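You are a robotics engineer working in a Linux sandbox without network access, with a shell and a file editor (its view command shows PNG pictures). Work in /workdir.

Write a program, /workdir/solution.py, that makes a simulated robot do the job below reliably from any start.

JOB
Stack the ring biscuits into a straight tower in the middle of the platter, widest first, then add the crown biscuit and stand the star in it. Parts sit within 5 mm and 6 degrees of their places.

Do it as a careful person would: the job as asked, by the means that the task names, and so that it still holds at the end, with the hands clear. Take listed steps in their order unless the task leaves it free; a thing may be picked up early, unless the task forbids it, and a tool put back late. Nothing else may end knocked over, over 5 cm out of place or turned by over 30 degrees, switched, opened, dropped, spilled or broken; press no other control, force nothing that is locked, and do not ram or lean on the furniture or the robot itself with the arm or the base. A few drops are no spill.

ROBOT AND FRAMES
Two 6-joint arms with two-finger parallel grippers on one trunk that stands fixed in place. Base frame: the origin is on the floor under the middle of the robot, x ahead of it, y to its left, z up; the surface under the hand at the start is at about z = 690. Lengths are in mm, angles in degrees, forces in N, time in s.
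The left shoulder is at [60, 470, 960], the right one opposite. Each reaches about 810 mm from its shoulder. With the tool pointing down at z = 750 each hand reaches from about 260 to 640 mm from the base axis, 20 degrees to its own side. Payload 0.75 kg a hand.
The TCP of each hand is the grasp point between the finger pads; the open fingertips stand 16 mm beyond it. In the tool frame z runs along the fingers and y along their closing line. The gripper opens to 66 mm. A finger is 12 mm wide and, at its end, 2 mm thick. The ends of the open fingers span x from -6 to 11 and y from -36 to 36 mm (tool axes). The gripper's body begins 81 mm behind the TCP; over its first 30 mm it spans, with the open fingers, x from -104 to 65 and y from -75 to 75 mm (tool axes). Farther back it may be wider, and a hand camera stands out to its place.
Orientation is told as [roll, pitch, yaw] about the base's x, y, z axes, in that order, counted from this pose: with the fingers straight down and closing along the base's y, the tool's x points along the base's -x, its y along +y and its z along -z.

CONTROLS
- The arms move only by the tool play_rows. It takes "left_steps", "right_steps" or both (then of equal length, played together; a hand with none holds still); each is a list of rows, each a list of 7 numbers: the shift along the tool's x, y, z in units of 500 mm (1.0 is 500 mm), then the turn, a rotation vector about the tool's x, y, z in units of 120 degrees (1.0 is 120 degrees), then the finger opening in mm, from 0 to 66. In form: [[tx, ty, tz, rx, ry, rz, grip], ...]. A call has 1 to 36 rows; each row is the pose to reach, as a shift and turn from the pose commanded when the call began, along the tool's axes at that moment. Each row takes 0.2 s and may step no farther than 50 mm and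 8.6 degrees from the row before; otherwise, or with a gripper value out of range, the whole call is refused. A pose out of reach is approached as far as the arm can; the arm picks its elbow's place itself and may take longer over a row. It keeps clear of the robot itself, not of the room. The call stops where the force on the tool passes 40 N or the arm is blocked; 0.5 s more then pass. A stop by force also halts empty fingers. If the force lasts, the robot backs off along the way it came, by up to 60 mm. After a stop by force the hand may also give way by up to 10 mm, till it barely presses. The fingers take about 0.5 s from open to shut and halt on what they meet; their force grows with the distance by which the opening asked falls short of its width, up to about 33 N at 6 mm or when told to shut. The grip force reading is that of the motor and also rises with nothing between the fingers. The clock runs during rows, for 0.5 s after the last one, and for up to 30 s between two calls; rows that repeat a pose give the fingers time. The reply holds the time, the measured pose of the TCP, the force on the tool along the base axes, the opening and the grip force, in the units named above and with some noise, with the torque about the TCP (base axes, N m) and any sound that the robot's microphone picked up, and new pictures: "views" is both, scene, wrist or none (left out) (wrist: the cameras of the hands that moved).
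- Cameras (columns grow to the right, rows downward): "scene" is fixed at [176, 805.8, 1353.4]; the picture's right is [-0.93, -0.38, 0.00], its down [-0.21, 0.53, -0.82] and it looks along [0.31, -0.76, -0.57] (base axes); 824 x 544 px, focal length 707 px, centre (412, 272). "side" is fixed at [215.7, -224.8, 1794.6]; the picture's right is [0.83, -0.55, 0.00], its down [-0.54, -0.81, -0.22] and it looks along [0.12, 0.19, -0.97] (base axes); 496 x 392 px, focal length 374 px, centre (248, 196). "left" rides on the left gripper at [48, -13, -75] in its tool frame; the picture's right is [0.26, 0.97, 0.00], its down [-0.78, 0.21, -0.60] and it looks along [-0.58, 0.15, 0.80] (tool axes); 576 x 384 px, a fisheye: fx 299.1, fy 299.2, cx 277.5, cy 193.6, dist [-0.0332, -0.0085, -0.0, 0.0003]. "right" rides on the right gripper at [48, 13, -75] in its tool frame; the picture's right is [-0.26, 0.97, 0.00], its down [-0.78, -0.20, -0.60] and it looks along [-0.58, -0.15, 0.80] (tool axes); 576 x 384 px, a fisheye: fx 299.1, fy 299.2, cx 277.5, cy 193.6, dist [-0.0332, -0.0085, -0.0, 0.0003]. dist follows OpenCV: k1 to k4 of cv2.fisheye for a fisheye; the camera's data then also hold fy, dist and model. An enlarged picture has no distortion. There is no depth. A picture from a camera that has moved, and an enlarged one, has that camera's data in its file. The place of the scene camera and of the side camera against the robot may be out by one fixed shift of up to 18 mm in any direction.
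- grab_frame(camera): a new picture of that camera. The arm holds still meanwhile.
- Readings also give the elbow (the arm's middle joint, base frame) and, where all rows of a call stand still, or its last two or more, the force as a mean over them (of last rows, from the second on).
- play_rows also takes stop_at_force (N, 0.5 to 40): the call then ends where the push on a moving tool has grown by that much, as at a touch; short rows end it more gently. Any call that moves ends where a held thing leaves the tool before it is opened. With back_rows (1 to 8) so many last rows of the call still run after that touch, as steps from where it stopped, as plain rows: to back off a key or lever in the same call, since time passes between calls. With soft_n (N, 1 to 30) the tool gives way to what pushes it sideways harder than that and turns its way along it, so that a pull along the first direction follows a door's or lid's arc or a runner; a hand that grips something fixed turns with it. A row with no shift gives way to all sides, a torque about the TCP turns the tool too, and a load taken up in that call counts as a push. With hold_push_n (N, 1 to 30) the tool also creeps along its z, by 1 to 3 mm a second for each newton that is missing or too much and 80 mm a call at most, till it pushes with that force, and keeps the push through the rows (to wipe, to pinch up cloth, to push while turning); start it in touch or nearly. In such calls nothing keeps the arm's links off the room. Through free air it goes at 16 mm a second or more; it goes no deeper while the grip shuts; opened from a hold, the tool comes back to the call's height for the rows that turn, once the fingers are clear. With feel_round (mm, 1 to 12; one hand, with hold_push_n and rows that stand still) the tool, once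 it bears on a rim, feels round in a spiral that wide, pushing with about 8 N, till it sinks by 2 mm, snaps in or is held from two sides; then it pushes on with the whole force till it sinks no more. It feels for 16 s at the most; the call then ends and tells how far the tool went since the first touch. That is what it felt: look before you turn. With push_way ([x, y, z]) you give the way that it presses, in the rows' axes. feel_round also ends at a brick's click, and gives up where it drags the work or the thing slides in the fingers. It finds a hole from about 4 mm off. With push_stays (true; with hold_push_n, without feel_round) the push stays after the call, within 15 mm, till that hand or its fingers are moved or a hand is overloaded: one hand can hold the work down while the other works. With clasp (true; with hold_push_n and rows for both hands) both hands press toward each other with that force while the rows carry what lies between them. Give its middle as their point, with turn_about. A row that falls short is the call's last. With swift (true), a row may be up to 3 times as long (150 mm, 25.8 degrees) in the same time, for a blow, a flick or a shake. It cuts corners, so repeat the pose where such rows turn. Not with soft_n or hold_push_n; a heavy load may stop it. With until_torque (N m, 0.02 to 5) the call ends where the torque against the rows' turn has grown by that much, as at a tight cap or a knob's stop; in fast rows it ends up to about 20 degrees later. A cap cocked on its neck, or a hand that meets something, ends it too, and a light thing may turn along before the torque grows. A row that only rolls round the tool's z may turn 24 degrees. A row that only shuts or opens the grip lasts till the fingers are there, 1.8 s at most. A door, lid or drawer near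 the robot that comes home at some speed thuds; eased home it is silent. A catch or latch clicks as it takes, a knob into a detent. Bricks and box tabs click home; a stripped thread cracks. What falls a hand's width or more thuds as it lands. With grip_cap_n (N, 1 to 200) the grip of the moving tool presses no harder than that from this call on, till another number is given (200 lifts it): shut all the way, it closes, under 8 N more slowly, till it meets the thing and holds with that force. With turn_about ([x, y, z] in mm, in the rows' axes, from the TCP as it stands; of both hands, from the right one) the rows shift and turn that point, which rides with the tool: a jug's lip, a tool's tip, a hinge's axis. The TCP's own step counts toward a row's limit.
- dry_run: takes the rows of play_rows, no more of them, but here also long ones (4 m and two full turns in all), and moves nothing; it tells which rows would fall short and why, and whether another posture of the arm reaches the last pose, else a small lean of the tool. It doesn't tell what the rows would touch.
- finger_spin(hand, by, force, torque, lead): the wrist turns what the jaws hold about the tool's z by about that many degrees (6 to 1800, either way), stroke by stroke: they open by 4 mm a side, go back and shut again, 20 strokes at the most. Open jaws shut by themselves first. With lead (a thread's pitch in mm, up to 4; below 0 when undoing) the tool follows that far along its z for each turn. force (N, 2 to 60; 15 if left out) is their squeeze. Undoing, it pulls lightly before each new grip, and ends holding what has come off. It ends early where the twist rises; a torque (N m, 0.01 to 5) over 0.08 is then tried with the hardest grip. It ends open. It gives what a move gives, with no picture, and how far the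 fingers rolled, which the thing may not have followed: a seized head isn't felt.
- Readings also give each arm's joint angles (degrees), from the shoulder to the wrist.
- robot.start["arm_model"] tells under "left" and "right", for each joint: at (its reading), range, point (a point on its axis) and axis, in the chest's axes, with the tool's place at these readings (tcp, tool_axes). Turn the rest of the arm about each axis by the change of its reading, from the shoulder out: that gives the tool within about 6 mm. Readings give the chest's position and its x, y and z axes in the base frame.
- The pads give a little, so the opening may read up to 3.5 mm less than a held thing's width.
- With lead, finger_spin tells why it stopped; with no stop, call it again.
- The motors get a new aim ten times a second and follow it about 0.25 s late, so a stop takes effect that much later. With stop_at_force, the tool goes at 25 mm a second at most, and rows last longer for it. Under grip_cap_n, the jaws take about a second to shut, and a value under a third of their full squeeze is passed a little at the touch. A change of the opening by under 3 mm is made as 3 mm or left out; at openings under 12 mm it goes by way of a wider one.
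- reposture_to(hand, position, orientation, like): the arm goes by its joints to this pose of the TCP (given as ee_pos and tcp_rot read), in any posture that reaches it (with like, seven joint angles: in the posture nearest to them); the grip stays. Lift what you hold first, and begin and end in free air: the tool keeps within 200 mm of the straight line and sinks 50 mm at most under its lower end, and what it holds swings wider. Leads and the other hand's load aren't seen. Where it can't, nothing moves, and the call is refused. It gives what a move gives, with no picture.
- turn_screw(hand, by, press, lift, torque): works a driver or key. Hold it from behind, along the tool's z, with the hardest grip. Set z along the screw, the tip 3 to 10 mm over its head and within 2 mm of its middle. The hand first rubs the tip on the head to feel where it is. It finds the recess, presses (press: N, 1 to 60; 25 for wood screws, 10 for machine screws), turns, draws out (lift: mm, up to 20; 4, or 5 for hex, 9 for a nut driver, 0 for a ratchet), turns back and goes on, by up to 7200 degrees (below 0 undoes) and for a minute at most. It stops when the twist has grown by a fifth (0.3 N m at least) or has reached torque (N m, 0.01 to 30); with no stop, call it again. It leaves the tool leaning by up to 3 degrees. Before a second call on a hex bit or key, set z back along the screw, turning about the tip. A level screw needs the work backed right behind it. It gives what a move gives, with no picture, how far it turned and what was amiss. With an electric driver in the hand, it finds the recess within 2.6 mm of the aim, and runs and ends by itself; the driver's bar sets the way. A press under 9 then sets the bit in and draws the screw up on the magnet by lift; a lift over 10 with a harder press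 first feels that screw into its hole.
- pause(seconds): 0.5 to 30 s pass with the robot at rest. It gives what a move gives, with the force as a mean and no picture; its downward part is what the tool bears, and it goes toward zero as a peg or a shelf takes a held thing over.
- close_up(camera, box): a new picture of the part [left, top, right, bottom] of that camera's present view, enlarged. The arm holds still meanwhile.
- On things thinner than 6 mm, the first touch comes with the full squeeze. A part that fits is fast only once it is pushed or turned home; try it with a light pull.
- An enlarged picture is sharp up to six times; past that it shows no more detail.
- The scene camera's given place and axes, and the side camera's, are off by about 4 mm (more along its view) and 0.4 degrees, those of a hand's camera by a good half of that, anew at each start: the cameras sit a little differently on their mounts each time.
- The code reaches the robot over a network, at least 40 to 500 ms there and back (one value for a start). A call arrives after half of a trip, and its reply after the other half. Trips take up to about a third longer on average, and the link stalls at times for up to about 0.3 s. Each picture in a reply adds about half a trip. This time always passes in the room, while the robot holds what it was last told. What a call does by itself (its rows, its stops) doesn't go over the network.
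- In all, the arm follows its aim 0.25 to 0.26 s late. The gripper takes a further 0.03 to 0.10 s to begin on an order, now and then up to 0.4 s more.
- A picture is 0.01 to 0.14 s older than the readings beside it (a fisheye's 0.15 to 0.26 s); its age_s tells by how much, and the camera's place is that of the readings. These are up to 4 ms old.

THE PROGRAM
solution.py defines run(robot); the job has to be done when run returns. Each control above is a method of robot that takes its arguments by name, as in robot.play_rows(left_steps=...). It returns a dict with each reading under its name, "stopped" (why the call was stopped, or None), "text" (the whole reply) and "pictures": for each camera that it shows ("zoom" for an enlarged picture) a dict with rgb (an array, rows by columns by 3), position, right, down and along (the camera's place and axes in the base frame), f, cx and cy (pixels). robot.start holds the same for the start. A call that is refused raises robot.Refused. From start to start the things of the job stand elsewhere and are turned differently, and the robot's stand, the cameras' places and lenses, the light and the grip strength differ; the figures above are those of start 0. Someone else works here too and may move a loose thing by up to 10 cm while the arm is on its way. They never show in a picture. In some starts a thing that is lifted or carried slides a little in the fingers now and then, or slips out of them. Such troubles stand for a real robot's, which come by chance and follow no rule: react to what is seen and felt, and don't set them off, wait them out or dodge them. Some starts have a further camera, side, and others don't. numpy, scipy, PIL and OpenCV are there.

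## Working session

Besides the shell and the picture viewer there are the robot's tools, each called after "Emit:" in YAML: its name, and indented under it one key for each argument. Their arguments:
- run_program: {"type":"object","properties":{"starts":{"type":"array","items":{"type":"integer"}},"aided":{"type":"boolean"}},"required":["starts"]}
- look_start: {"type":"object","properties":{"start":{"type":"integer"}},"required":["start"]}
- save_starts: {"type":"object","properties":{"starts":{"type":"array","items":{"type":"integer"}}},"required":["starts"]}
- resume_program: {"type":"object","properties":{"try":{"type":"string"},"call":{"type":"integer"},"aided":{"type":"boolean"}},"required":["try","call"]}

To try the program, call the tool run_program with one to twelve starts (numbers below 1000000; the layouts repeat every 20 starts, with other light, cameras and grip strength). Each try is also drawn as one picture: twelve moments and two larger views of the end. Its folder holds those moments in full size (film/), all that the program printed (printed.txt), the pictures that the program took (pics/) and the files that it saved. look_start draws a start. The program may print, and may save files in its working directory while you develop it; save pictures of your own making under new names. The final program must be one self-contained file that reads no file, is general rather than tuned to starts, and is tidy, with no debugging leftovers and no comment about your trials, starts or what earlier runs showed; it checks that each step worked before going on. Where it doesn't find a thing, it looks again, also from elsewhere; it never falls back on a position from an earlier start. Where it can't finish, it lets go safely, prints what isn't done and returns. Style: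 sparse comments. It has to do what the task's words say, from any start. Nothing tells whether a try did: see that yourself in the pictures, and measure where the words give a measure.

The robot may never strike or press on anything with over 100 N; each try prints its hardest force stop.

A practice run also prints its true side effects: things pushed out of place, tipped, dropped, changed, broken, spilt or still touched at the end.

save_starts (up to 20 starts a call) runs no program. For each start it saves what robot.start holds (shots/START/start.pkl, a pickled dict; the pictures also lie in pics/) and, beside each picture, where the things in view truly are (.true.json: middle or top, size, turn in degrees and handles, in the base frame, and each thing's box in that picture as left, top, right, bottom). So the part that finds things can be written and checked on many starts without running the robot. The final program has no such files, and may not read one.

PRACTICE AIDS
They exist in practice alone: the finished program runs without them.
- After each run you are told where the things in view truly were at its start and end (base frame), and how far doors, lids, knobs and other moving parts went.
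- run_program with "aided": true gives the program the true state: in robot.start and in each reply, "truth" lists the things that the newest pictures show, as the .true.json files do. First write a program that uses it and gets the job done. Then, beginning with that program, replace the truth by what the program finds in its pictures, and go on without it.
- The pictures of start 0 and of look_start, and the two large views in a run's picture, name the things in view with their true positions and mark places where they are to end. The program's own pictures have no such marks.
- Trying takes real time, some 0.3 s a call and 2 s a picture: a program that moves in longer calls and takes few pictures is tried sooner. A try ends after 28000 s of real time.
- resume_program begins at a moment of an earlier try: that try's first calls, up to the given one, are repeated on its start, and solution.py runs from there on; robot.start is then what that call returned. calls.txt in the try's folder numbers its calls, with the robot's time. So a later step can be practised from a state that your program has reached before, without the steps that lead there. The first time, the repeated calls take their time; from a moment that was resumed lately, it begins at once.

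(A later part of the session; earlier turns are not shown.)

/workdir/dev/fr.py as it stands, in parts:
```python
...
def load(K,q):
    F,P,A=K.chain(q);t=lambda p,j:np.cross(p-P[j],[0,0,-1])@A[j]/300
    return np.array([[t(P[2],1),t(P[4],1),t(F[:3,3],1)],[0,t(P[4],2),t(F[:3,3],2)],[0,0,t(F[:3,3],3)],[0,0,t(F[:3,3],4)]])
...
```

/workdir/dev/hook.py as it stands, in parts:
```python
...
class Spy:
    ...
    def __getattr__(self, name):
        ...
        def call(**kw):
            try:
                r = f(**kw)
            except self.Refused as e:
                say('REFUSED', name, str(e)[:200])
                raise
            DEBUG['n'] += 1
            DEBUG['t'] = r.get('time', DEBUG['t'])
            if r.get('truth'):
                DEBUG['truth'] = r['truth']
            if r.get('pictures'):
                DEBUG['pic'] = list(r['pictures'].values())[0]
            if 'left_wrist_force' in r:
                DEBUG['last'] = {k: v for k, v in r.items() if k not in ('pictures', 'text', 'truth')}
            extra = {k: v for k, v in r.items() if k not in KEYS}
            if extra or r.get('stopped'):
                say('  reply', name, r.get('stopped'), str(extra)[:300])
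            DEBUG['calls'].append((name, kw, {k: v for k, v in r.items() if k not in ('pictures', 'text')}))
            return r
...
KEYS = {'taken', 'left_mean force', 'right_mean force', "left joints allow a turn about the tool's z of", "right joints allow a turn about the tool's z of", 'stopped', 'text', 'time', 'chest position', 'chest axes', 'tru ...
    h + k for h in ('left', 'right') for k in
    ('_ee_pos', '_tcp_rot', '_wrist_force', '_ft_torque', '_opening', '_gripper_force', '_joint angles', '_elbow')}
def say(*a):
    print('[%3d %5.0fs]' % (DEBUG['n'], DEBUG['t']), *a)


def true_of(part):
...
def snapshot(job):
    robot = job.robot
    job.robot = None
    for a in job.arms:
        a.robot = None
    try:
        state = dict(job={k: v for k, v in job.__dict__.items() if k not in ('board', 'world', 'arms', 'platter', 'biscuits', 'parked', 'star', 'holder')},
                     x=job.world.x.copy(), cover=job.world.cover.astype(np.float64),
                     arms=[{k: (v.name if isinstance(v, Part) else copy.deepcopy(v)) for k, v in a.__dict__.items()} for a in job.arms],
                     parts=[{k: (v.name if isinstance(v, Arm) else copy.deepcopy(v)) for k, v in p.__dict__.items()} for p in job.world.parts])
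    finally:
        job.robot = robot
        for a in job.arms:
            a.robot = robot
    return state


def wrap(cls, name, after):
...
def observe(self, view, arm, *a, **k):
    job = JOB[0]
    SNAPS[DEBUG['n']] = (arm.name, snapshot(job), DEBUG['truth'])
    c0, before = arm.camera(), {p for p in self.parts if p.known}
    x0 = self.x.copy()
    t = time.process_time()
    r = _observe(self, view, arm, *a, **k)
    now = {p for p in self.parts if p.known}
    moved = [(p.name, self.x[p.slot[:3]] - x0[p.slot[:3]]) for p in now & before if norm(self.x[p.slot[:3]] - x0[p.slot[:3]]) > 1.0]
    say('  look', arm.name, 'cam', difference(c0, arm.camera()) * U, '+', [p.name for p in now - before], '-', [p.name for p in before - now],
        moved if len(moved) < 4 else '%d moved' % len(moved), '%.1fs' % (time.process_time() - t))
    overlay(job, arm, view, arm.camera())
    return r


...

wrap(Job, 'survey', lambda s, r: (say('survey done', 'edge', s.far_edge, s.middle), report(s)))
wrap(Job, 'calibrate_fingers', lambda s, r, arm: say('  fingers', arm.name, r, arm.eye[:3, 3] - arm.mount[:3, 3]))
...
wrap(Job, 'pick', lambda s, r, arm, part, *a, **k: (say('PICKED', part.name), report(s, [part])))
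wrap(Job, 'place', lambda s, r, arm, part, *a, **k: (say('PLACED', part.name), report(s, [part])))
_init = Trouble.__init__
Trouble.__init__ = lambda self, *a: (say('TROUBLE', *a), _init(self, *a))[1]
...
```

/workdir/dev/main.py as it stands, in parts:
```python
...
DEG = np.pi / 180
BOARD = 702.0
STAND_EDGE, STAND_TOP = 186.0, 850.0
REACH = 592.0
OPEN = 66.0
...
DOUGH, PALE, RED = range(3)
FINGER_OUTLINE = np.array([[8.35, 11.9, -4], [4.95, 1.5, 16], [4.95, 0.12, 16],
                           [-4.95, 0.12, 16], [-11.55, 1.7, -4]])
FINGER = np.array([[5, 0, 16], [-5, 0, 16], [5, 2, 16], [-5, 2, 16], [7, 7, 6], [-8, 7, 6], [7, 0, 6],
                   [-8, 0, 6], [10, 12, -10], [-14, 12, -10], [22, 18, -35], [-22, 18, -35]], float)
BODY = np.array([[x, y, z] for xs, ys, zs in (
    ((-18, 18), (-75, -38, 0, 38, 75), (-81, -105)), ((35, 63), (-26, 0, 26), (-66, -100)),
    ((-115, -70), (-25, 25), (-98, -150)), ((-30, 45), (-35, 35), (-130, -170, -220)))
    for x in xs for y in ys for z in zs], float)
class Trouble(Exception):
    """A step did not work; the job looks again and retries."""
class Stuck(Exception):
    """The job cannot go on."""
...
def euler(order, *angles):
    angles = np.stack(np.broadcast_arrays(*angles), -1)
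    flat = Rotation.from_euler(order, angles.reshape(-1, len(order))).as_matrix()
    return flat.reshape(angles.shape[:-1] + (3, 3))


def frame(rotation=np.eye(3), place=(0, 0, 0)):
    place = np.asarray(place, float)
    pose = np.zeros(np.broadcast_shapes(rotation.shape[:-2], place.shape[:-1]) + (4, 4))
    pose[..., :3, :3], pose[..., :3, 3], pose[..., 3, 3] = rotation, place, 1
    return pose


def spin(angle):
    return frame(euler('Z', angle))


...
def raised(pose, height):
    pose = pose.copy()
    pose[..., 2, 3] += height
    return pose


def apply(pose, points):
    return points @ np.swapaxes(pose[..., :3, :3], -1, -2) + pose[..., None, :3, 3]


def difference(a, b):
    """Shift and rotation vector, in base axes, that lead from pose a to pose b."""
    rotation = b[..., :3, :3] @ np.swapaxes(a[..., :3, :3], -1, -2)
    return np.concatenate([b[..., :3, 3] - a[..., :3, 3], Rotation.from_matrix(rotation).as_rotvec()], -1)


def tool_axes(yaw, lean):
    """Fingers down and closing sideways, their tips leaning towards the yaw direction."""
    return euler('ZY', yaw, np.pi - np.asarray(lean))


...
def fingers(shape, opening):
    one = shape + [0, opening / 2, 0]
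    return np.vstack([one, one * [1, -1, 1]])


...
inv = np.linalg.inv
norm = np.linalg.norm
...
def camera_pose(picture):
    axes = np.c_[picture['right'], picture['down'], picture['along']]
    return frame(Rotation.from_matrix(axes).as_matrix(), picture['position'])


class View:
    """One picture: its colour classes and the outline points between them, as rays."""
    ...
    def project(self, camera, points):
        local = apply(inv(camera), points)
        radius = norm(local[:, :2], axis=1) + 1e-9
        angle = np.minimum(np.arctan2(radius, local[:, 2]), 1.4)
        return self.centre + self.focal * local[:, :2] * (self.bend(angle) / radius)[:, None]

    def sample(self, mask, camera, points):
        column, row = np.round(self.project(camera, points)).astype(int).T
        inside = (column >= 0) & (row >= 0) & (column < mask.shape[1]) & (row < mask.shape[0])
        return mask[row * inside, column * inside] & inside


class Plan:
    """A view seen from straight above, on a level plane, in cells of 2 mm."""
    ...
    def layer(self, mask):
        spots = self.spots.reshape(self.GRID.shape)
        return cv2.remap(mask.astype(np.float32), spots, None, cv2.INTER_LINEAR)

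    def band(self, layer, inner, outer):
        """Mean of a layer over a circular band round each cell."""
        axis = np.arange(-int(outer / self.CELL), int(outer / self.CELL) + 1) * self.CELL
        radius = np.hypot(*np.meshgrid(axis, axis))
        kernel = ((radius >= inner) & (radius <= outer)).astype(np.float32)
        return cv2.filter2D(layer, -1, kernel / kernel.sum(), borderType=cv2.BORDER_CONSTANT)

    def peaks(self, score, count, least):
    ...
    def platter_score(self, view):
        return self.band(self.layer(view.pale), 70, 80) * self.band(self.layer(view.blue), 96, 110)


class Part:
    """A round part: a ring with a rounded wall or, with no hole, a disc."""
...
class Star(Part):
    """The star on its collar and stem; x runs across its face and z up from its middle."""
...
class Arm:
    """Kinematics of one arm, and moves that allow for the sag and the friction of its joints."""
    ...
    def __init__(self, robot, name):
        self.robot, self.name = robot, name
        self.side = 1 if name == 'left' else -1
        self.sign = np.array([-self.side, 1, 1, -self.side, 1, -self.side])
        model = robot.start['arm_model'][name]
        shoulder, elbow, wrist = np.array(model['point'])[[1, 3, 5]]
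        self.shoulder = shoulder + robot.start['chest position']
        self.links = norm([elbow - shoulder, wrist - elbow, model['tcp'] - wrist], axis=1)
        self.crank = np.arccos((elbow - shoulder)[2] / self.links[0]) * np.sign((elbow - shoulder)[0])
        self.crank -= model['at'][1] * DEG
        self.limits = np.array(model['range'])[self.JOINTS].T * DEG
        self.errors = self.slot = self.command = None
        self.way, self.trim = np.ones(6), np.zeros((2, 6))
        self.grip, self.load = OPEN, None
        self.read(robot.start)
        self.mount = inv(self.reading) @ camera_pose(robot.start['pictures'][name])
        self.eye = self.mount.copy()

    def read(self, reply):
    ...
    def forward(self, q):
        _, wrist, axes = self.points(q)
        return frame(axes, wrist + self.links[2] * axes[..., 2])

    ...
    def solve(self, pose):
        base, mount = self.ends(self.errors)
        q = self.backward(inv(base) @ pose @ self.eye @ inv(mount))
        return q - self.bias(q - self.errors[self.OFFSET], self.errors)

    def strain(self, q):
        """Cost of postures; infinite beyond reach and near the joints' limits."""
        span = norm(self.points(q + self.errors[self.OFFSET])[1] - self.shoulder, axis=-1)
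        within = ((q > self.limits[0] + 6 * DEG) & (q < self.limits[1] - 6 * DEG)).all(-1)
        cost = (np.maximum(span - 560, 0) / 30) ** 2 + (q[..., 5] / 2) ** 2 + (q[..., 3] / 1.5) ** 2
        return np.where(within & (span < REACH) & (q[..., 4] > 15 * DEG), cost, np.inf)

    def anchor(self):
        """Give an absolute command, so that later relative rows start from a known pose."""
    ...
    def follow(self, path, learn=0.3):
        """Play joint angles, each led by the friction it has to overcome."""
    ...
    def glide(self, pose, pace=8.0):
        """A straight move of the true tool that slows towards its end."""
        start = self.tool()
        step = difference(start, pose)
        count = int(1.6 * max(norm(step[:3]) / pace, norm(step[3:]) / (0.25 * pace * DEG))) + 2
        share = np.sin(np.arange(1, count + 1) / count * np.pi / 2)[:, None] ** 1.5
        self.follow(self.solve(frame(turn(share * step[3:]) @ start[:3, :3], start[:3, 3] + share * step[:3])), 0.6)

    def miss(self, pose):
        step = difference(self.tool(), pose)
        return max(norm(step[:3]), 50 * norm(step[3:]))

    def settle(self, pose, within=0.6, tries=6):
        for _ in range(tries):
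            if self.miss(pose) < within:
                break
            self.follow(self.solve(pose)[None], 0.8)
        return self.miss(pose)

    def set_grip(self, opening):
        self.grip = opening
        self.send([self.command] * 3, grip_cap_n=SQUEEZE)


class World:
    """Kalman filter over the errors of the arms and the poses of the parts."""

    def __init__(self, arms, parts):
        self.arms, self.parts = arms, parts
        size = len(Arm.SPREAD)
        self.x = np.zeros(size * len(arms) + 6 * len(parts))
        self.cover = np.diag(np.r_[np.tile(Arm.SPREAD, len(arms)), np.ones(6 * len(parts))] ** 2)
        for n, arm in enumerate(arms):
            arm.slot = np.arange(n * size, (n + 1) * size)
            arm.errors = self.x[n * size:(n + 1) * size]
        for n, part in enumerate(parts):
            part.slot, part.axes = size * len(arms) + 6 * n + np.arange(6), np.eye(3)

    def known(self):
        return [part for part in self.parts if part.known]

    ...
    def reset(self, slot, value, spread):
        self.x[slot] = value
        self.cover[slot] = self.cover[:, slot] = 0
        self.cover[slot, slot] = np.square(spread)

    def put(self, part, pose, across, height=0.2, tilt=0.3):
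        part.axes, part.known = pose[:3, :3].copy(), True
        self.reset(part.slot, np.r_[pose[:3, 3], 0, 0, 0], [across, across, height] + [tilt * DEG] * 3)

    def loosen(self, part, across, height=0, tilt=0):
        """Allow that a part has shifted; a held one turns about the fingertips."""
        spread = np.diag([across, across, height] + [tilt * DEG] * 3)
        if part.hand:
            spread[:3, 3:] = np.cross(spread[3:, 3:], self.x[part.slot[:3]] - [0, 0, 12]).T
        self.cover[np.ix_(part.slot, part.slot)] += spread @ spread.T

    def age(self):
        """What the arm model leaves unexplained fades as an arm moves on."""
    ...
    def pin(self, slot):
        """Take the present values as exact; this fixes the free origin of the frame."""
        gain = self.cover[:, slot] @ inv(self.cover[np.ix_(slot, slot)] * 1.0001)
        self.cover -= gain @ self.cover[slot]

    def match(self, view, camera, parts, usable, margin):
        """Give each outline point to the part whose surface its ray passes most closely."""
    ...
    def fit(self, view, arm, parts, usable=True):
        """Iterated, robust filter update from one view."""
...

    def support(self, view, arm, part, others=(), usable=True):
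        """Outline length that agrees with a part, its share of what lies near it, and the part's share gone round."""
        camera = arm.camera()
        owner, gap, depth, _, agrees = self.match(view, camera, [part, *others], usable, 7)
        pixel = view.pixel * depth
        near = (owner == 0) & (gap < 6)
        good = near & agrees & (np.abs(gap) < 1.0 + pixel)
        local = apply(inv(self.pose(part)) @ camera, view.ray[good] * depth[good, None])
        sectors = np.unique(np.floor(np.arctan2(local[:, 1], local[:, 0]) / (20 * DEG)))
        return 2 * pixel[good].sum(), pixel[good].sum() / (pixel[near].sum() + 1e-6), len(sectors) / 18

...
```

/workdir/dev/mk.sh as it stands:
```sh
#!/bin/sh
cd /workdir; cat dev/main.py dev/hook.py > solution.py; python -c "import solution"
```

```bash
cd /workdir/dev; python - <<'EOF'
import pickle,numpy as np
L=pickle.load(open('../runs/006_start0/log.pkl','rb'))
for i,(n,kw,r) in enumerate(L['calls'][:14]):
    print(i+1,n,r.get('time'),r.get('left_ee_pos'))
EOF
python - <<'EOF'
s=open('main.py').read()
def sub(a,b,new,incl=False):
    global s
    i=s.index(a);j=s.index(b,i) if b else len(s)
    s=s[:i]+new+s[j:]
def rep(a,b):
    global s
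    assert s.count(a)==1,(a,s.count(a))
    s=s.replace(a,b)
rep('''    def put(self, part, pose, across, height=0.2, tilt=0.3):
        part.axes, part.known = pose[:3, :3].copy(), True
        self.reset(part.slot, np.r_[pose[:3, 3], 0, 0, 0], [across, across, height] + [tilt * DEG] * 3)
''','''    def put(self, part, pose, across, height=0.2, tilt=0.3, yaw=0.3):
        part.axes, part.known = pose[:3, :3].copy(), True
        self.reset(part.slot, np.r_[pose[:3, 3], 0, 0, 0], [across, across, height, tilt * DEG, tilt * DEG, yaw * DEG])
''')
rep('''    def __init__(self, arms, parts):
        self.arms, self.parts = arms, parts
        size = len(Arm.SPREAD)
''','''    def __init__(self, arms):
        self.arms = arms
        self.platter, self.holder = Part('platter', (PALE,), 0, 84.7, 12, 2.5, 2.5), Part('holder', (), 0, 16, 32)
        self.biscuits = [Part(f'ring {n + 1}', (DOUGH,), 52.05 - 4 * n, 66.95 - 4 * n, 13, 4.2, 4.2) for n in range(11)]
        self.biscuits.append(Part('crown', (DOUGH,), 0, 22.5, 18, 10, 3))
        self.star = Star()
        self.parts = parts = [self.platter, *self.biscuits, self.star, self.holder]
        size = len(Arm.SPREAD)
''')
rep('''        self.read(robot.start)
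        self.mount''','''        self.read(robot.start)
        self.seen_at, self.lens = self.q, View(robot.start['pictures'][name])
        self.mount''')
sub("    def support(",None,'''    def support(self, view, arm, part, usable=True):
        """Outline length that agrees with a part, its share of what lies near it, and how far round it goes."""
        camera = arm.camera()
        others = [p for p in self.known() if p is not part]
        owner, gap, depth, _, agrees = self.match(view, camera, [part, *others], usable, 7)
        pixel = view.pixel * depth
        near = (owner == 0) & (gap < 6)
        good = near & agrees & (np.abs(gap) < 1.0 + pixel)
        local = apply(inv(self.pose(part)) @ camera, view.ray[good] * depth[good, None])
        sectors = np.unique(np.floor(np.arctan2(local[:, 1], local[:, 0]) / (20 * DEG)))
        return 2 * pixel[good].sum(), pixel[good].sum() / (pixel[near].sum() + 1e-6), len(sectors) / 18

    def denied(self, view, arm, part):
        """Whether the picture shows bare ground where the part is taken to be."""
        camera, pose = arm.camera(), self.pose(part)
        if not part.kinds or norm(pose[:3, 3] - camera[:3, 3]) > 420:
            return False
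        there = (view.dough, view.pale, view.red)[part.kinds[0]]
        bare = view.blue if part is self.platter else view.blue | view.pale
        probes = apply(pose, part.probes)
        hits, misses = view.sample(there, camera, probes).sum(), view.sample(bare, camera, probes).sum()
        return misses >= 6 and misses > (0.6 if part.stacked else 0.3) * hits

    def test(self, view, arm, part, guess, spread, usable):
        """Fit a guess without keeping it; gives the pose that it led to and its support."""
        saved = self.x.copy(), self.cover.copy(), part.axes, part.known
        self.put(part, guess, *spread)
        self.fit(view, arm, [part], usable)
        pose, support = self.pose(part), self.support(view, arm, part, usable)
        if self.denied(view, arm, part):
            support = 0, 0, 0
        self.x[:], self.cover, part.axes, part.known = saved
        return pose, *support

    def search_platter(self, view, arm):
        plan = Plan(view, arm.camera(), BOARD + 10)
        for _, place in plan.peaks(plan.platter_score(view), 1, 0.15):
            pose, _, share, around = self.test(view, arm, self.platter, frame(place=[*place, BOARD + 6]), (6,), True)
            if share > 0.7 and around > 0.45:
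                shift = np.r_[(pose - self.pose(self.platter))[:2, 3], 0]
                for part in [self.platter] + [p for p in self.parts if p.stacked]:
                    yield part, frame(place=shift) @ self.pose(part), (3, 0.2, 0.2)

    def search_biscuits(self, view, arm, missing):
        """Look among the outline points that nothing known explains: for flat ones, then for tilted ones."""
        camera = arm.camera()
        free = self.match(view, camera, self.known(), True, 4)[1] > 2.5
        plan = Plan(view, camera, BOARD + 7)
        dough, bare = plan.layer(view.dough), plan.layer(view.blue | view.pale)
        for part in self.biscuits:
            if part.known and not part.hand and not part.stacked:
                dough[part.distance(apply(inv(self.pose(part)), plan.points)).reshape(dough.shape) < 3] = 0
        guesses = []
        for part in missing:
            score = plan.band(dough - bare, part.hole + 1, part.radius - 1)
            score += 0.5 * plan.band(bare - dough, part.radius + 3, part.radius + 9)
            score += 0.5 * (plan.band(bare - dough, part.hole - 9, part.hole - 3) if part.hole else score / 2)
            guesses += [(value, place, part) for value, place in plan.peaks(score, 2, 0.6)]
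        for spread in ((4, 0.2, 0.3), (8, 6, 15)):
            for _, place, part in sorted(guesses, key=lambda guess: -guess[0]):
                if part.known:
                    continue
                guess = frame(place=[*place, BOARD + part.half])
                pose, _, share, around = self.test(view, arm, part, guess, spread, free)
                lowest = apply(pose, part.hull)[:, 2].min()
                fits = around > 0.6 if spread[2] < 1 else around > 0.75 and BOARD - 17 < lowest < BOARD + 2
                if fits and share > 0.75:
                    yield part, pose, spread
                    free &= self.match(view, camera, [part], True, 4)[1] > 2.5

    def search_star(self, view, arm):
        camera, tests = arm.camera(), []
        plan = Plan(view, camera, BOARD + 48)
        for _, place in plan.peaks(plan.band(plan.layer(view.red), 0, 14), 1, 0.2):
            if norm(place - camera[:2, 3]) < 220:
                tests += [self.test(view, arm, self.star, frame(euler('Z', yaw * DEG), [*place, BOARD + 48]),
                                    (6, 0.3, 0.5, 25), True) for yaw in (0, 45, 90, 135)]
        if tests:
            pose, length, share, _ = max(tests, key=lambda test: test[1])
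            if length > 60 and share > 0.7:
                yield self.star, pose, (3, 0.3, 0.5, 10)
                yield self.holder, frame(place=[*pose[:2, 3], BOARD + 16]), (1,)

    def search(self, view, arm):
        if not self.platter.known:
            yield from self.search_platter(view, arm)
        missing = [part for part in self.biscuits if not part.known]
        if missing:
            yield from self.search_biscuits(view, arm, missing)
        if not self.star.known:
            yield from self.search_star(view, arm)

    def observe(self, view, arm, explore=True):
        """Update everything from a hand camera's view, drop what has gone and look for it."""
        self.age()
        x, cover = self.x.copy(), self.cover.copy()
        self.fit(view, arm, self.known())
        if not explore:
            return
        gone = [p for p in self.known() if not p.hand and self.denied(view, arm, p)]
        for part in gone:
            if not (part.stacked and not self.platter.known):
                part.known = part.stacked = False
        found = []
        for part, pose, spread in self.search(view, arm):
            self.put(part, pose, *spread)
            found.append((part, pose, spread))
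        if gone or found:
            self.x[:], self.cover = x, cover
            for part, pose, spread in found:
                self.put(part, pose, *spread)
            self.fit(view, arm, self.known())


class Job:
    def __init__(self, robot):
        self.robot = robot
        self.arms = [Arm(robot, 'left'), Arm(robot, 'right')]
        self.world = World(self.arms)
        self.platter, self.star = self.world.platter, self.world.star
        self.order = [*self.world.biscuits, self.star]
        self.blue = np.zeros(Plan.GRID.shape[:2], np.float32)
        self.board = self.facing = None
        self.parked = set()

    # Keeping clear

    def floor(self, points, margin):
        """Height of whatever stands under the points, or within a margin of them."""
        x, y = points[..., 0], points[..., 1]
        height = np.where(x < STAND_EDGE, STAND_TOP, BOARD)
        if self.board is not None:
            leaflet = np.minimum(BOARD + 2 * (x + margin - self.board[1, 0] - 16), 960)
            beside = np.abs(y - self.board[:, 1].mean()) < 260 + margin
            height = np.where(beside, np.maximum(height, leaflet), height)
        for part in self.world.known():
            if not part.hand:
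                pose = self.world.pose(part)
                over = np.hypot(x - pose[0, 3], y - pose[1, 3]) < part.radius + margin
                height = np.where(over, np.maximum(height, apply(pose, part.hull)[:, 2].max()), height)
        return height

    def cost(self, arm, poses, opening, part=None):
        """Cost of standing at these tool poses; infinite where the arm cannot or would touch something."""
        q = arm.solve(poses)
        cost = arm.strain(q)
        fine = np.isfinite(cost)
        if not fine.any():
            return cost
        poses, q = poses[fine], q[fine]
        body = apply(poses, BODY)
        room = (body[..., 2] - self.floor(body, 18)).min(-1)
        edge = np.minimum(body[..., 0], apply(arm.forward(q), BODY)[..., 0])
        edge = np.where(body[..., 2] < STAND_TOP + 70, edge, 1e3).min(-1) - STAND_EDGE
        tips = apply(poses, fingers(FINGER, opening))
        free = np.minimum(tips[..., 2] - BOARD + 2, tips[..., 0] - STAND_EDGE).min(-1)
        tips = np.concatenate([tips, tips + [0, 0, 12], tips + [0, 0, 30]], -2)
        for other in self.world.known():
            pose = self.world.pose(other)
            near = norm(poses[:, :3, 3] - pose[:3, 3], axis=1).min() < other.size + 90
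            if near and other is not part and not other.hand:
                free = np.minimum(free, other.distance(apply(inv(pose), tips)).min(-1))
        tight = np.maximum(1 - room / 35, 0) * 2 + np.maximum(1 - edge / 20, 0) * 2 + np.maximum(1 - free / 4, 0) * 3
        cost[fine] += np.where((room > 12) & (edge > 4) & (free > 1.2), tight, np.inf)
        return cost

    def travel(self, arm, pose):
        """Move through the joints to a pose, rising wherever something is in the way."""
        self.parked.discard(arm)
        goal = arm.solve(pose)
        path = arm.tool(np.linspace(arm.q, goal, 50))
        shape = np.vstack([BODY, fingers(FINGER, max(arm.grip, arm.opening))])
        if arm.load:
            shape = np.vstack([shape, apply(self.world.grip(arm.load), arm.load.hull)])
        points = apply(path, shape)
        lift = np.maximum(self.floor(points, 16) + 18 - points[..., 2], 0).max(1)
        run = np.r_[0, np.cumsum(norm(np.diff(points[..., :2], axis=0), axis=-1).max(1))]
        lift = (lift - 1.5 * np.maximum(np.abs(run[:, None] - run) - 8, 0)).max(1)
        route = np.vstack([arm.q, arm.solve(raised(path, lift)), goal])
        steps = difference(arm.tool(route[:-1]), arm.tool(route[1:]))
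        pace = 20 if arm.load else 30
        rows = np.maximum(norm(steps[:, :3], axis=1) / pace, norm(steps[:, 3:], axis=1) / (0.2 * pace * DEG))
        rows = np.r_[0, np.cumsum(rows + 1e-6)]
        count = int(rows[-1]) + 4
        speed = np.minimum(np.minimum(np.arange(1, count + 1), np.arange(count, 0, -1) * 0.6) / 2, 1)
        at = np.cumsum(speed) / speed.sum() * rows[-1]
        arm.follow(np.stack([np.interp(at, rows, joint) for joint in route.T], -1))
        if arm.miss(pose) > 15:
            raise Trouble(f'the {arm.name} arm fell short')

    def park(self, arm):
        if arm not in self.parked:
            self.travel(arm, frame(tool_axes(0, 0), [350, arm.side * 450, 980]))
            self.parked.add(arm)

    def use(self, arm):
        self.park(self.arms[arm is self.arms[0]])

    # Looking

    def grab(self, arm):
        return View(self.robot.grab_frame(camera=arm.name)['pictures'][arm.name])

    def look(self, arm, explore=True):
        view = self.grab(arm)
        self.world.observe(view, arm, explore)
        return view

    def peer(self, arm, point, width):
        """Look at an enlarged picture of what lies round a point."""
        camera = arm.camera()
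        size = np.array(arm.lens.image.shape[1::-1])
        half = np.clip(0.5 * width * arm.lens.focal[0] / norm(point - camera[:3, 3]), 48, size.min() / 2)
        spot = np.clip(arm.lens.project(camera, point[None])[0], half, size - half)
        box = np.r_[spot - half, spot + half].astype(int).tolist()
        view = View(self.robot.close_up(camera=arm.name, box=box)['pictures']['zoom'])
        self.world.observe(view, arm, explore=False)
        return view

    def aim(self, arm, point, distance, lean=0, aside=0):
        """Bring the hand camera to look at a point, from about the wished distance and direction."""
        bearing = np.arctan2(*(point - arm.shoulder)[1::-1])
        yaws, leans, spans = np.meshgrid(np.arange(-90, 91, 15), np.arange(-20, 41, 10), [1, 1.25, 1.6])
        yaws, leans, spans = yaws.ravel(), leans.ravel(), spans.ravel()
        sight = arm.eye[:3, 3] + distance * spans[:, None] * np.array([-0.36, 0.13 * arm.side, 0.92])
        poses = frame(tool_axes(bearing + yaws * DEG, leans * DEG), point) @ frame(place=-sight)
        cost = self.cost(arm, raised(poses, -15), OPEN) + arm.strain(arm.solve(poses))
        cost += ((yaws - aside) / 25) ** 2 + ((leans - lean) / 12) ** 2 + 6 * (spans - 1)
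        if not np.isfinite(cost.min()):
            return False
        self.use(arm)
        arm.grip = OPEN
        self.travel(arm, poses[cost.argmin()])
        return True

    def calibrate_fingers(self, arm):
        """Find where the hand camera sits against the fingertips that it sees."""
        shots = []
        for opening in (OPEN, 30):
            arm.set_grip(opening)
            view = View(self.robot.close_up(camera=arm.name, box=[160, 60, 400, 280])['pictures']['zoom'])
            mask = cv2.morphologyEx(view.dark.astype(np.uint8), cv2.MORPH_OPEN, np.ones((5, 5)))
            edge = cv2.distanceTransform(1 - mask, cv2.DIST_L2, 5) - cv2.distanceTransform(mask, cv2.DIST_L2, 5)
            line = np.vstack([np.linspace(a, b, 10) for a, b in zip(FINGER_OUTLINE, FINGER_OUTLINE[1:])])
            shots.append((view, cv2.GaussianBlur(edge, (0, 0), 1), fingers(line, arm.opening)))
        arm.grip = OPEN

        def misfit(shift):
            gaps = []
            for view, edge, line in shots:
                spots = view.project(frame(place=shift) @ arm.mount, line)
                gaps.append(map_coordinates(edge, spots.T[::-1], order=1, mode='nearest'))
            return np.concatenate(gaps)

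        best = min((least_squares(misfit, [x, 0, 0], loss='soft_l1') for x in (-3, 4, -10)), key=lambda fit: fit.cost)
        if np.median(np.abs(best.fun)) > 1.5:
            return False
        arm.eye = frame(place=best.x) @ arm.mount
        return True

    def chart(self, view, arm):
        """Note the extent of the board."""
        self.blue = np.maximum(self.blue, Plan(view, arm.camera(), BOARD).layer(view.blue))
        solid = cv2.morphologyEx((self.blue > 0.5).astype(np.uint8), cv2.MORPH_OPEN, np.ones((9, 9)))
        cells = Plan.GRID[solid > 0]
        if len(cells):
            self.board = np.array([cells.min(0), cells.max(0)])

    def survey(self):
        def sightings(view, camera, least):
            plan = Plan(view, camera, BOARD + 10)
            return plan.peaks(plan.platter_score(view), 1, least)

        seen = [s for p in self.robot.start['pictures'].values() for s in sightings(View(p), camera_pose(p), 0.1)]
        point = np.r_[max(seen, key=lambda s: s[0])[1] if seen else (480, 0), BOARD]
        for arm in self.arms:
            arm.anchor()
        for arm in self.arms:
            for distance, lean, aside in ((330, 0, 0), (270, 20, 40), (250, 10, -40)):
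                if not self.aim(arm, point, distance, lean, aside):
                    continue
                if not self.platter.known:
                    for _, place in sightings(self.grab(arm), arm.camera(), 0.25):
                        self.world.put(self.platter, frame(place=[*place, BOARD + 6]), 30, 0.05, 0.05)
                view = self.look(arm, explore=distance < 260)
                if self.platter.known:
                    point = self.world.pose(self.platter)[:3, 3]
            self.chart(view, arm)
            calibrated = False
            for ahead, aside in ((-130, 150), (-60, 330), (70, 330)):
                if self.aim(arm, point + [ahead, aside * arm.side, 0], 300):
                    self.chart(self.look(arm), arm)
                    calibrated = calibrated or self.calibrate_fingers(arm)
        self.world.pin(np.r_[self.platter.slot[:2], self.arms[0].slot[0]])

    def nearest_arm(self, point):
        return min(self.arms, key=lambda arm: norm(point - arm.shoulder) + 40 * (arm in self.parked))

    def locate(self, part):
        """Look for a part round its last known place, then all over the board."""
        last = self.world.pose(part)[:2, 3]
        spots = [np.array([x, y]) for x in np.linspace(*self.board[:, 0], 5)[1::2]
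                 for y in np.linspace(*self.board[:, 1], 7)]
        spots.sort(key=lambda spot: norm(spot - last))
        views = [(last, 0, 0), (last, -10, 50), (last, 20, -50)] if last.any() else []
        views += [(spot, lean, aside) for lean, aside in ((0, 0), (-10, 50)) for spot in spots]
        for spot, lean, aside in views:
            point = np.r_[spot, BOARD]
            arm = self.nearest_arm(point)
            if not part.known and self.aim(arm, point, 260, lean, aside):
                self.look(arm)
        if not part.known:
            raise Stuck(f'{part.name} is nowhere to be seen')

    # Planning

    def stands(self, arm, part, pose, grasps, spins):
        """For each grasp of a part at a pose: the least cost and the spin that gives it."""
        tools = pose @ spin(spins) @ np.array([tool for tool, _, _ in grasps])[:, None]
        cost = np.array([self.cost(arm, row, opening, part) + 0.3 * arm.strain(arm.solve(raised(row, 40))) + extra / 2
                         for row, (_, opening, extra) in zip(tools, grasps)])
        return cost.min(1), spins[cost.argmin(1)]

    def plan(self, part, start, goal, spins=Part.SPINS):
        """The cheapest way to take a part from one pose to another with one grasp."""
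        best, grasps = (np.inf,), part.grasps()
        for arm in self.arms:
            if max(norm(p[:2, 3] - arm.shoulder[:2]) for p in (start, goal)) > REACH + 190:
                continue
            take, take_spin = self.stands(arm, part, start, grasps, part.SPINS)
            leave, leave_spin = self.stands(arm, part, goal, grasps, spins)
            n = np.argmin(take + leave)
            if take[n] + leave[n] < best[0]:
                best = take[n] + leave[n], arm, *grasps[n][:2], take_spin[n], goal @ spin(leave_spin[n])
        return best

    def free_spots(self, part):
        """Places on the board with room for a part, those that suit both arms first."""
        low, high = self.board + np.array([[1], [-1]]) * (part.radius + 10)
        spots = np.stack(np.meshgrid(*[np.arange(a, b, 10) for a, b in zip(low, high)]), -1).reshape(-1, 2)
        room = np.min([norm(spots - self.world.pose(p)[:2, 3], axis=1) - p.radius - part.radius
                       for p in self.world.known() if p is not part and not p.hand], 0)
        far = np.max([norm(spots - arm.shoulder[:2], axis=1) for arm in self.arms], 0)
        chosen = []
        for n in np.argsort(np.maximum(far, 600) - 3 * np.minimum(room, 30)):
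            if room[n] > 10 and len(chosen) < 6 and all(norm(spots[n] - spot) > 45 for spot in chosen):
                chosen.append(spots[n])
        return [frame(place=[*spot, BOARD + part.half]) for spot in chosen]

    def seat(self, part):
        height = BOARD + 12 + sum(2 * p.half for p in self.order[:self.order.index(part)])
        if part is self.star:
            return frame(self.facing, [*self.world.pose(self.order[-2])[:2, 3], height + part.SEAT])
        return frame(place=[*self.world.pose(self.platter)[:2, 3], height + part.half])

    def seated(self, part, within):
        pose, seat = self.world.pose(part), self.seat(part)
        shift = (pose - seat)[:3, 3]
        return part.known and not part.hand and max(norm(shift[:2]), abs(shift[2]), 50 * norm(pose[:2, 2])) < within

    # Handling

    def watch(self, arm, part, *doubt):
        """Look at a part anew, allowing for a small shift or, if that does not explain the view, a large one."""
        self.world.loosen(part, *doubt)
        view = self.look(arm)
        length, share, _ = self.world.support(view, arm, part)
        if part.known and share < 0.6 and length > 0:
            self.world.loosen(part, 6, 4, 12)
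            self.world.observe(view, arm)
        if part is self.star and part.known:
            view = self.peer(arm, apply(self.world.pose(part), np.array([[0, 0, -15]]))[0], 90)
        return self.world.support(view, arm, part)

    def pick(self, arm, part, tool, opening, angle):
        def grasp():
            return self.world.pose(part) @ spin(angle) @ tool

        def check():
            self.watch(arm, part, 2)
            if not part.known or norm(grasp()[:3, 3] - planned[:3, 3]) > 12:
                raise Trouble(f'{part.name} has moved')

        planned = grasp()
        self.use(arm)
        arm.grip = OPEN
        self.travel(arm, raised(planned, 60))
        check()
        arm.grip = opening
        arm.glide(raised(grasp(), 2 * part.half + 1), 12)
        check()
        arm.settle(raised(grasp(), 2 * part.half), 1.0, 3)
        arm.glide(grasp(), 4)
        if arm.miss(grasp()) > 4 or arm.settle(grasp()) > 2:
            raise Trouble(f'the fingers did not get round {part.name}')
        arm.set_grip(0)
        if arm.opening < 2.5:
            raise Trouble(f'missed {part.name}')
        grip = inv(arm.tool()) @ self.world.pose(part) @ spin(angle)
        arm.load, part.hand, part.stacked = part, arm, False
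        self.world.put(part, grip, 0.5, 0.5)
        arm.glide(raised(arm.tool(), 50 if part is self.star else 35), 5)
        self.watch(arm, part, 0.7, 0.3, 4)

    def place(self, arm, part, goal):
        def over(height):
            return raised(goal, height) @ inv(self.world.grip(part))

        self.travel(arm, over(30))
        self.watch(arm, part, 0.5, 0.5, 1.5)
        arm.glide(over(7))
        self.watch(arm, part, 0.3, 0.3, 1)
        arm.glide(over(2), 4)
        arm.settle(over(1), 0.7)
        self.release(arm, part, goal)

    def release(self, arm, part, goal):
        pose = self.world.pose(part)
        arm.set_grip(min(OPEN, arm.opening + 11))
        arm.load = part.hand = None
        self.world.put(part, frame(goal[:3, :3], [*pose[:2, 3], goal[2, 3]]), 2, 0.3, 0.4)
        arm.glide(raised(arm.tool(), 2 * part.half + 20), 6)

    def insert(self, arm, star, goal):
        def over(height):
            return raised(frame(goal[:3, :3], self.seat(star)[:3, 3]), height) @ inv(self.world.grip(star))

        self.travel(arm, over(star.STEM + 25))
        for height in (10, 3):
            self.watch(arm, star, 0.3, 0.3, 1)
            arm.glide(over(star.STEM + height), 4)
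        self.watch(arm, star, 0.1, 0.1, 0.3)
        arm.settle(over(star.STEM + 2), 0.5, 10)
        for height in (star.STEM - 5, star.STEM - 14, 1):
            arm.glide(over(height), 2)
            self.watch(arm, star, 0.3, 0.3, 1)
        arm.settle(over(0.5))
        self.release(arm, star, goal)

    def inspect(self, arm, part):
        """Measure how a part came to sit."""
        for lean, aside in ((10, 0), (20, 60), (0, -60)):
            point = self.world.pose(part)[:3, 3] + (0 if part is self.star else [0, 0, -25])
            if part.known and self.aim(arm, point, 200, lean, aside):
                length, share, _ = self.watch(arm, part, 2, 0.2, 0.5)
                if length > 30 and share > 0.7:
                    return
        part.known = False

    def carry(self, part, goals):
        """Move a part to the goal that suits best, or to a spot from which the other arm gets it there."""
        start = self.world.pose(part)
        way = min((self.plan(part, start, goal, part.SPINS) for goal in goals), key=lambda way: way[0])
        if way[0] > 9 and part is not self.star:
            least = way[0] - 4
            for spot in self.free_spots(part):
                first = self.plan(part, start, spot)
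                total = first[0] + (self.plan(part, spot, goals[0])[0] if first[0] < least else 0)
                if total < least:
                    least, way = total, first
        if not np.isfinite(way[0]):
            raise Stuck(f'{part.name} cannot be brought to its place')
        _, arm, tool, opening, angle, goal = way
        self.pick(arm, part, tool, opening, angle)
        (self.insert if part is self.star else self.place)(arm, part, goal)
        self.inspect(arm, part)

    def recover(self):
        for arm in self.arms:
            if arm in self.parked:
                continue
            if arm.load and arm.opening < 2.5:
                part, pose = arm.load, self.world.pose(arm.load)
                arm.load = part.hand = None
                self.world.put(part, pose, 1)
                part.known = False
            if not arm.load and arm.grip == 0:
                arm.set_grip(arm.opening + 11)
            arm.glide(raised(arm.tool(), 40))
            arm.anchor()

    def step(self):
        """Do what is next; tells whether all is done."""
        if not self.platter.known:
            self.locate(self.platter)
        sound = True
        for part in self.order:
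            sound = sound and self.seated(part, 4.2 if part.stacked or part.tries > 2 else 2.5)
            part.stacked = sound
        left = [part for part in self.order if not part.stacked]
        if not left:
            return True
        part = left[0]
        if not part.known:
            self.locate(part)
            return False
        if self.facing is None and self.star.known:
            self.facing = euler('Z', np.arctan2(*self.world.pose(self.star)[1::-1, 0]))
        part.tries += 1
        self.carry(part, [self.seat(part)])
        return False

    def run(self):
        self.survey()
        troubles = 0
        try:
            for _ in range(60):
                try:
                    if self.step():
                        break
                except Trouble as trouble:
                    troubles += 1
                    if troubles > 8:
                        raise Stuck(trouble)
                    self.recover()
        except Stuck as reason:
            print('Not done:', reason)
        for arm in self.arms:
            self.park(arm)


def run(robot):
    Job(robot).run()
''')
open('main.py','w').write(s)

s=open('hook.py').read()
rep("'edge', s.far_edge, s.middle)","'board', s.board.ravel())")
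rep("not in ('board', 'world',","not in ('blue', 'order', 'robot', 'world',")
rep("for k, v in a.__dict__.items()} for a in job.arms]","for k, v in a.__dict__.items() if k != 'lens'} for a in job.arms]")
rep("wrap(Job, 'place',","wrap(Job, 'inspect',")
rep("""            extra = {k: v for k, v in r.items() if k not in KEYS}""","""            extra = {k: v for k, v in r.items() if k not in KEYS and 'times; it has' not in k}""")
rep("_init = Trouble","wrap(Job, 'watch', lambda s, r, arm, part, *a, **k: say('  watch', part.name, np.array([r[0], 100 * r[1], 100 * r[2]]), s.world.pose(part)[:3, 3], s.world.pose(part)[:2, 2] / DEG, 'true', (lambda t: t and (t['centre'], t['tilt'], t['yaw']))(true_of(part))))\n_init = Trouble")
rep("'%.1fs' % (time.process_time() - t))","'%.1fs' % (time.process_time() - t) if time.process_time() - t > .5 else '')")
open('hook.py','w').write(s)
EOF
sh mk.sh
```

```text
1 reposture_to 1.3 [319.3, 152.8, 1033.9]
2 reposture_to 2.5 [319.3, 152.7, 1034.0]
3 play_rows 6.9 [319.4, 152.5, 1034.4]
4 play_rows 10.6 [434.7, 25.3, 914.6]
5 grab_frame None None
6 grab_frame None None
7 play_rows 15.2 [397.5, -14.8, 854.3]
8 grab_frame None None
9 play_rows 20.3 [472.0, 39.3, 855.9]
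10 grab_frame None None
11 play_rows 25.2 [315.1, 152.9, 908.5]
12 grab_frame None None
13 play_rows 28.4 [314.8, 153.0, 908.5]
14 close_up None None
```

Emit:
run_program:
  starts: [0]
  aided: true

```text
start 0: the program ran to its end; ended at 1198 s after 547 calls; force stops 0; side effects: none; picture: runs/009_start0/film.png
truly, at the start (base frame, mm): ring biscuit middle [559.0, 180.0, 708.0], turned -90.0 degrees; ring biscuit middle [414.0, -210.0, 708.0], turned -50.0 degrees; ring biscuit middle [574.0, -200.0, 708.0], turned -10.0 degrees; ring biscuit middle [424.0, 325.0, 708.0], turned 30.0 degrees; ring biscuit middle [569.0, -345.0, 708.0], turned 70.0 degrees; ring biscuit middle [599.0, 357.0, 708.0], turned 105.0 degrees; ring biscuit middle [409.0, 185.0, 708.0], turned 150.0 degrees; ring biscuit middle [354.0, -45.0, 708.0], turned -170.0 degrees; ring biscuit middle [359.0, 70.0, 708.0], turned -130.0 degrees; ring biscuit middle [349.0, -320.0, 708.0], turned -90.0 degrees; ring biscuit middle [324.0, 260.0, 708.0], turned -50.0 degrees; crown biscuit middle [324.0, -135.0, 711.0], turned -90.0 degrees; sugar star middle [429.0, -380.0, 737.0], turned -90.0 degrees; long blue board middle [459.0, -10.0, 712.0], turned -90.0 degrees; cake platter middle [509.0, -10.0, 708.0], turned -90.0 degrees; tower leaflet middle [769.0, -37.0, 823.0], turned -90.0 degrees
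truly, at the end (base frame, mm): ring biscuit middle [508.0, -9.0, 720.0], turned -81.0 degrees; ring biscuit middle [509.0, -9.0, 733.0], turned -10.0 degrees; ring biscuit middle [510.0, -11.0, 746.0], turned 29.0 degrees; ring biscuit middle [509.0, -10.0, 759.0], turned 70.0 degrees; ring biscuit middle [509.0, -10.0, 772.0], turned 79.0 degrees; ring biscuit middle [508.0, -10.0, 785.0], turned 57.0 degrees; ring biscuit middle [508.0, -10.0, 798.0], turned 178.0 degrees; ring biscuit middle [509.0, -10.0, 811.0], turned -150.0 degrees; ring biscuit middle [509.0, -9.0, 824.0], turned -147.0 degrees; ring biscuit middle [510.0, -9.0, 837.0], turned 18.0 degrees; ring biscuit middle [510.0, -9.0, 850.0], turned 29.0 degrees; crown biscuit middle [503.0, 3.0, 865.0], turned -67.0 degrees; sugar star middle [504.0, -9.0, 885.0], turned -68.0 degrees; floured tray middle [566.0, -675.0, 707.0], turned -90.0 degrees
 [ 0.1 -0.1  0.1 -0.1 -0.  -0. ] + [] - [] [] 
[537  1173s]   travel left [350. 450. 980.] [-0.9 -0.3  0.2 -0.1 -0.1  0.1]
[538  1177s]   travel right [ 519.9 -433.8  870.8] [ 0.  -0.6 -0.1 -0.1  0.  -0.2]
[539  1177s]   look right cam [-0.  0.  0.  0. -0.  0.] + [] - [] [] 
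[540  1182s]   travel right [ 327.8 -434.9  870.8] [ 0.4 -0.4  0.  -0.2  0.1 -0.4]
[541  1182s]   look right cam [-0.1 -0.1 -0.1 -0.1  0.   0. ] + [] - [] [] 
[542  1186s]   travel right [ 350. -450.  980.] [-0.5 -0.4 -0.  -0.1 -0.2  0.2]
[543  1190s]   travel left [545.1 371.4 871. ] [ 1.1  1.  -0.2 -0.1 -0.2 -0.2]
[544  1190s]   look left cam [-0.  0. -0.  0.  0.  0.] + [] - [] [] 
[545  1194s]   travel left [350.4 371.6 871. ] [ 0.5 -0.1  0.1 -0.   0.3  0.4]
[546  1194s]   look left cam [-0.  0. -0.  0.  0.  0.] + [] - [] [] 
Not done: star is nowhere to be seen
[547  1198s]   travel left [350. 450. 980.] [-0.3 -0.4  0.9  0.   0.2  0.1]
[547  1198s] END cpu 39
[547  1198s]     platter known [502.5 -17.5 708.3] tilt 0.2 
[547  1198s]     ring 1 known [502.1 -17.3 719.7] tilt 0.1 ('true', [508.0, -9.0, 720.0], 0, [714.0, 727.0])
[547  1198s]     ring 2 known [502.3 -16.6 733.2] tilt 0.0 ('true', [509.0, -9.0, 733.0], 0, [727.0, 740.0])
[547  1198s]     ring 3 known [503.5 -18.6 746. ] tilt 0.2 ('true', [510.0, -11.0, 746.0], 0, [740.0, 753.0])
[547  1198s]     ring 4 known [501.8 -17.7 758.9] tilt 0.3 ('true', [509.0, -10.0, 759.0], 0, [753.0, 766.0])
[547  1198s]     ring 5 known [502.3 -18.2 771.8] tilt 0.3 ('true', [509.0, -10.0, 772.0], 0, [766.0, 779.0])
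[547  1198s]     ring 6 known [501.3 -17.7 784.7] tilt 0.4 ('true', [508.0, -10.0, 785.0], 0, [779.0, 792.0])
[547  1198s]     ring 7 known [501.6 -17.7 797.8] tilt 0.4 ('true', [508.0, -10.0, 798.0], 0, [791.0, 804.0])
[547  1198s]     ring 8 known [502.1 -17.4 810.7] tilt 0.3 ('true', [509.0, -10.0, 811.0], 0, [804.0, 817.0])
[547  1198s]     ring 9 known [501.9 -17.7 823.8] tilt 0.3 ('true', [509.0, -9.0, 824.0], 0, [817.0, 830.0])
[547  1198s]     ring 10 known [502.6 -17.6 836.8] tilt 0.2 ('true', [510.0, -9.0, 837.0], 0, [830.0, 843.0])
[547  1198s]     ring 11 known [502.5 -17.4 850.1] tilt 0.4 ('true', [510.0, -9.0, 850.0], 0, [843.0, 856.0])
[547  1198s]     crown UNKNOWN [502.1 -18.9 865.7] tilt 0.7 ('true', [503.0, 3.0, 865.0], 0, [856.0, 874.0])
[547  1198s]     star UNKNOWN [493.1 -29.3 894.6] tilt 22.3 ('true', [504.0, -9.0, 885.0], 100, [862.0, 908.0])
[547  1198s]     holder known [ 420.9 -386.5  718. ] tilt 0.0
```

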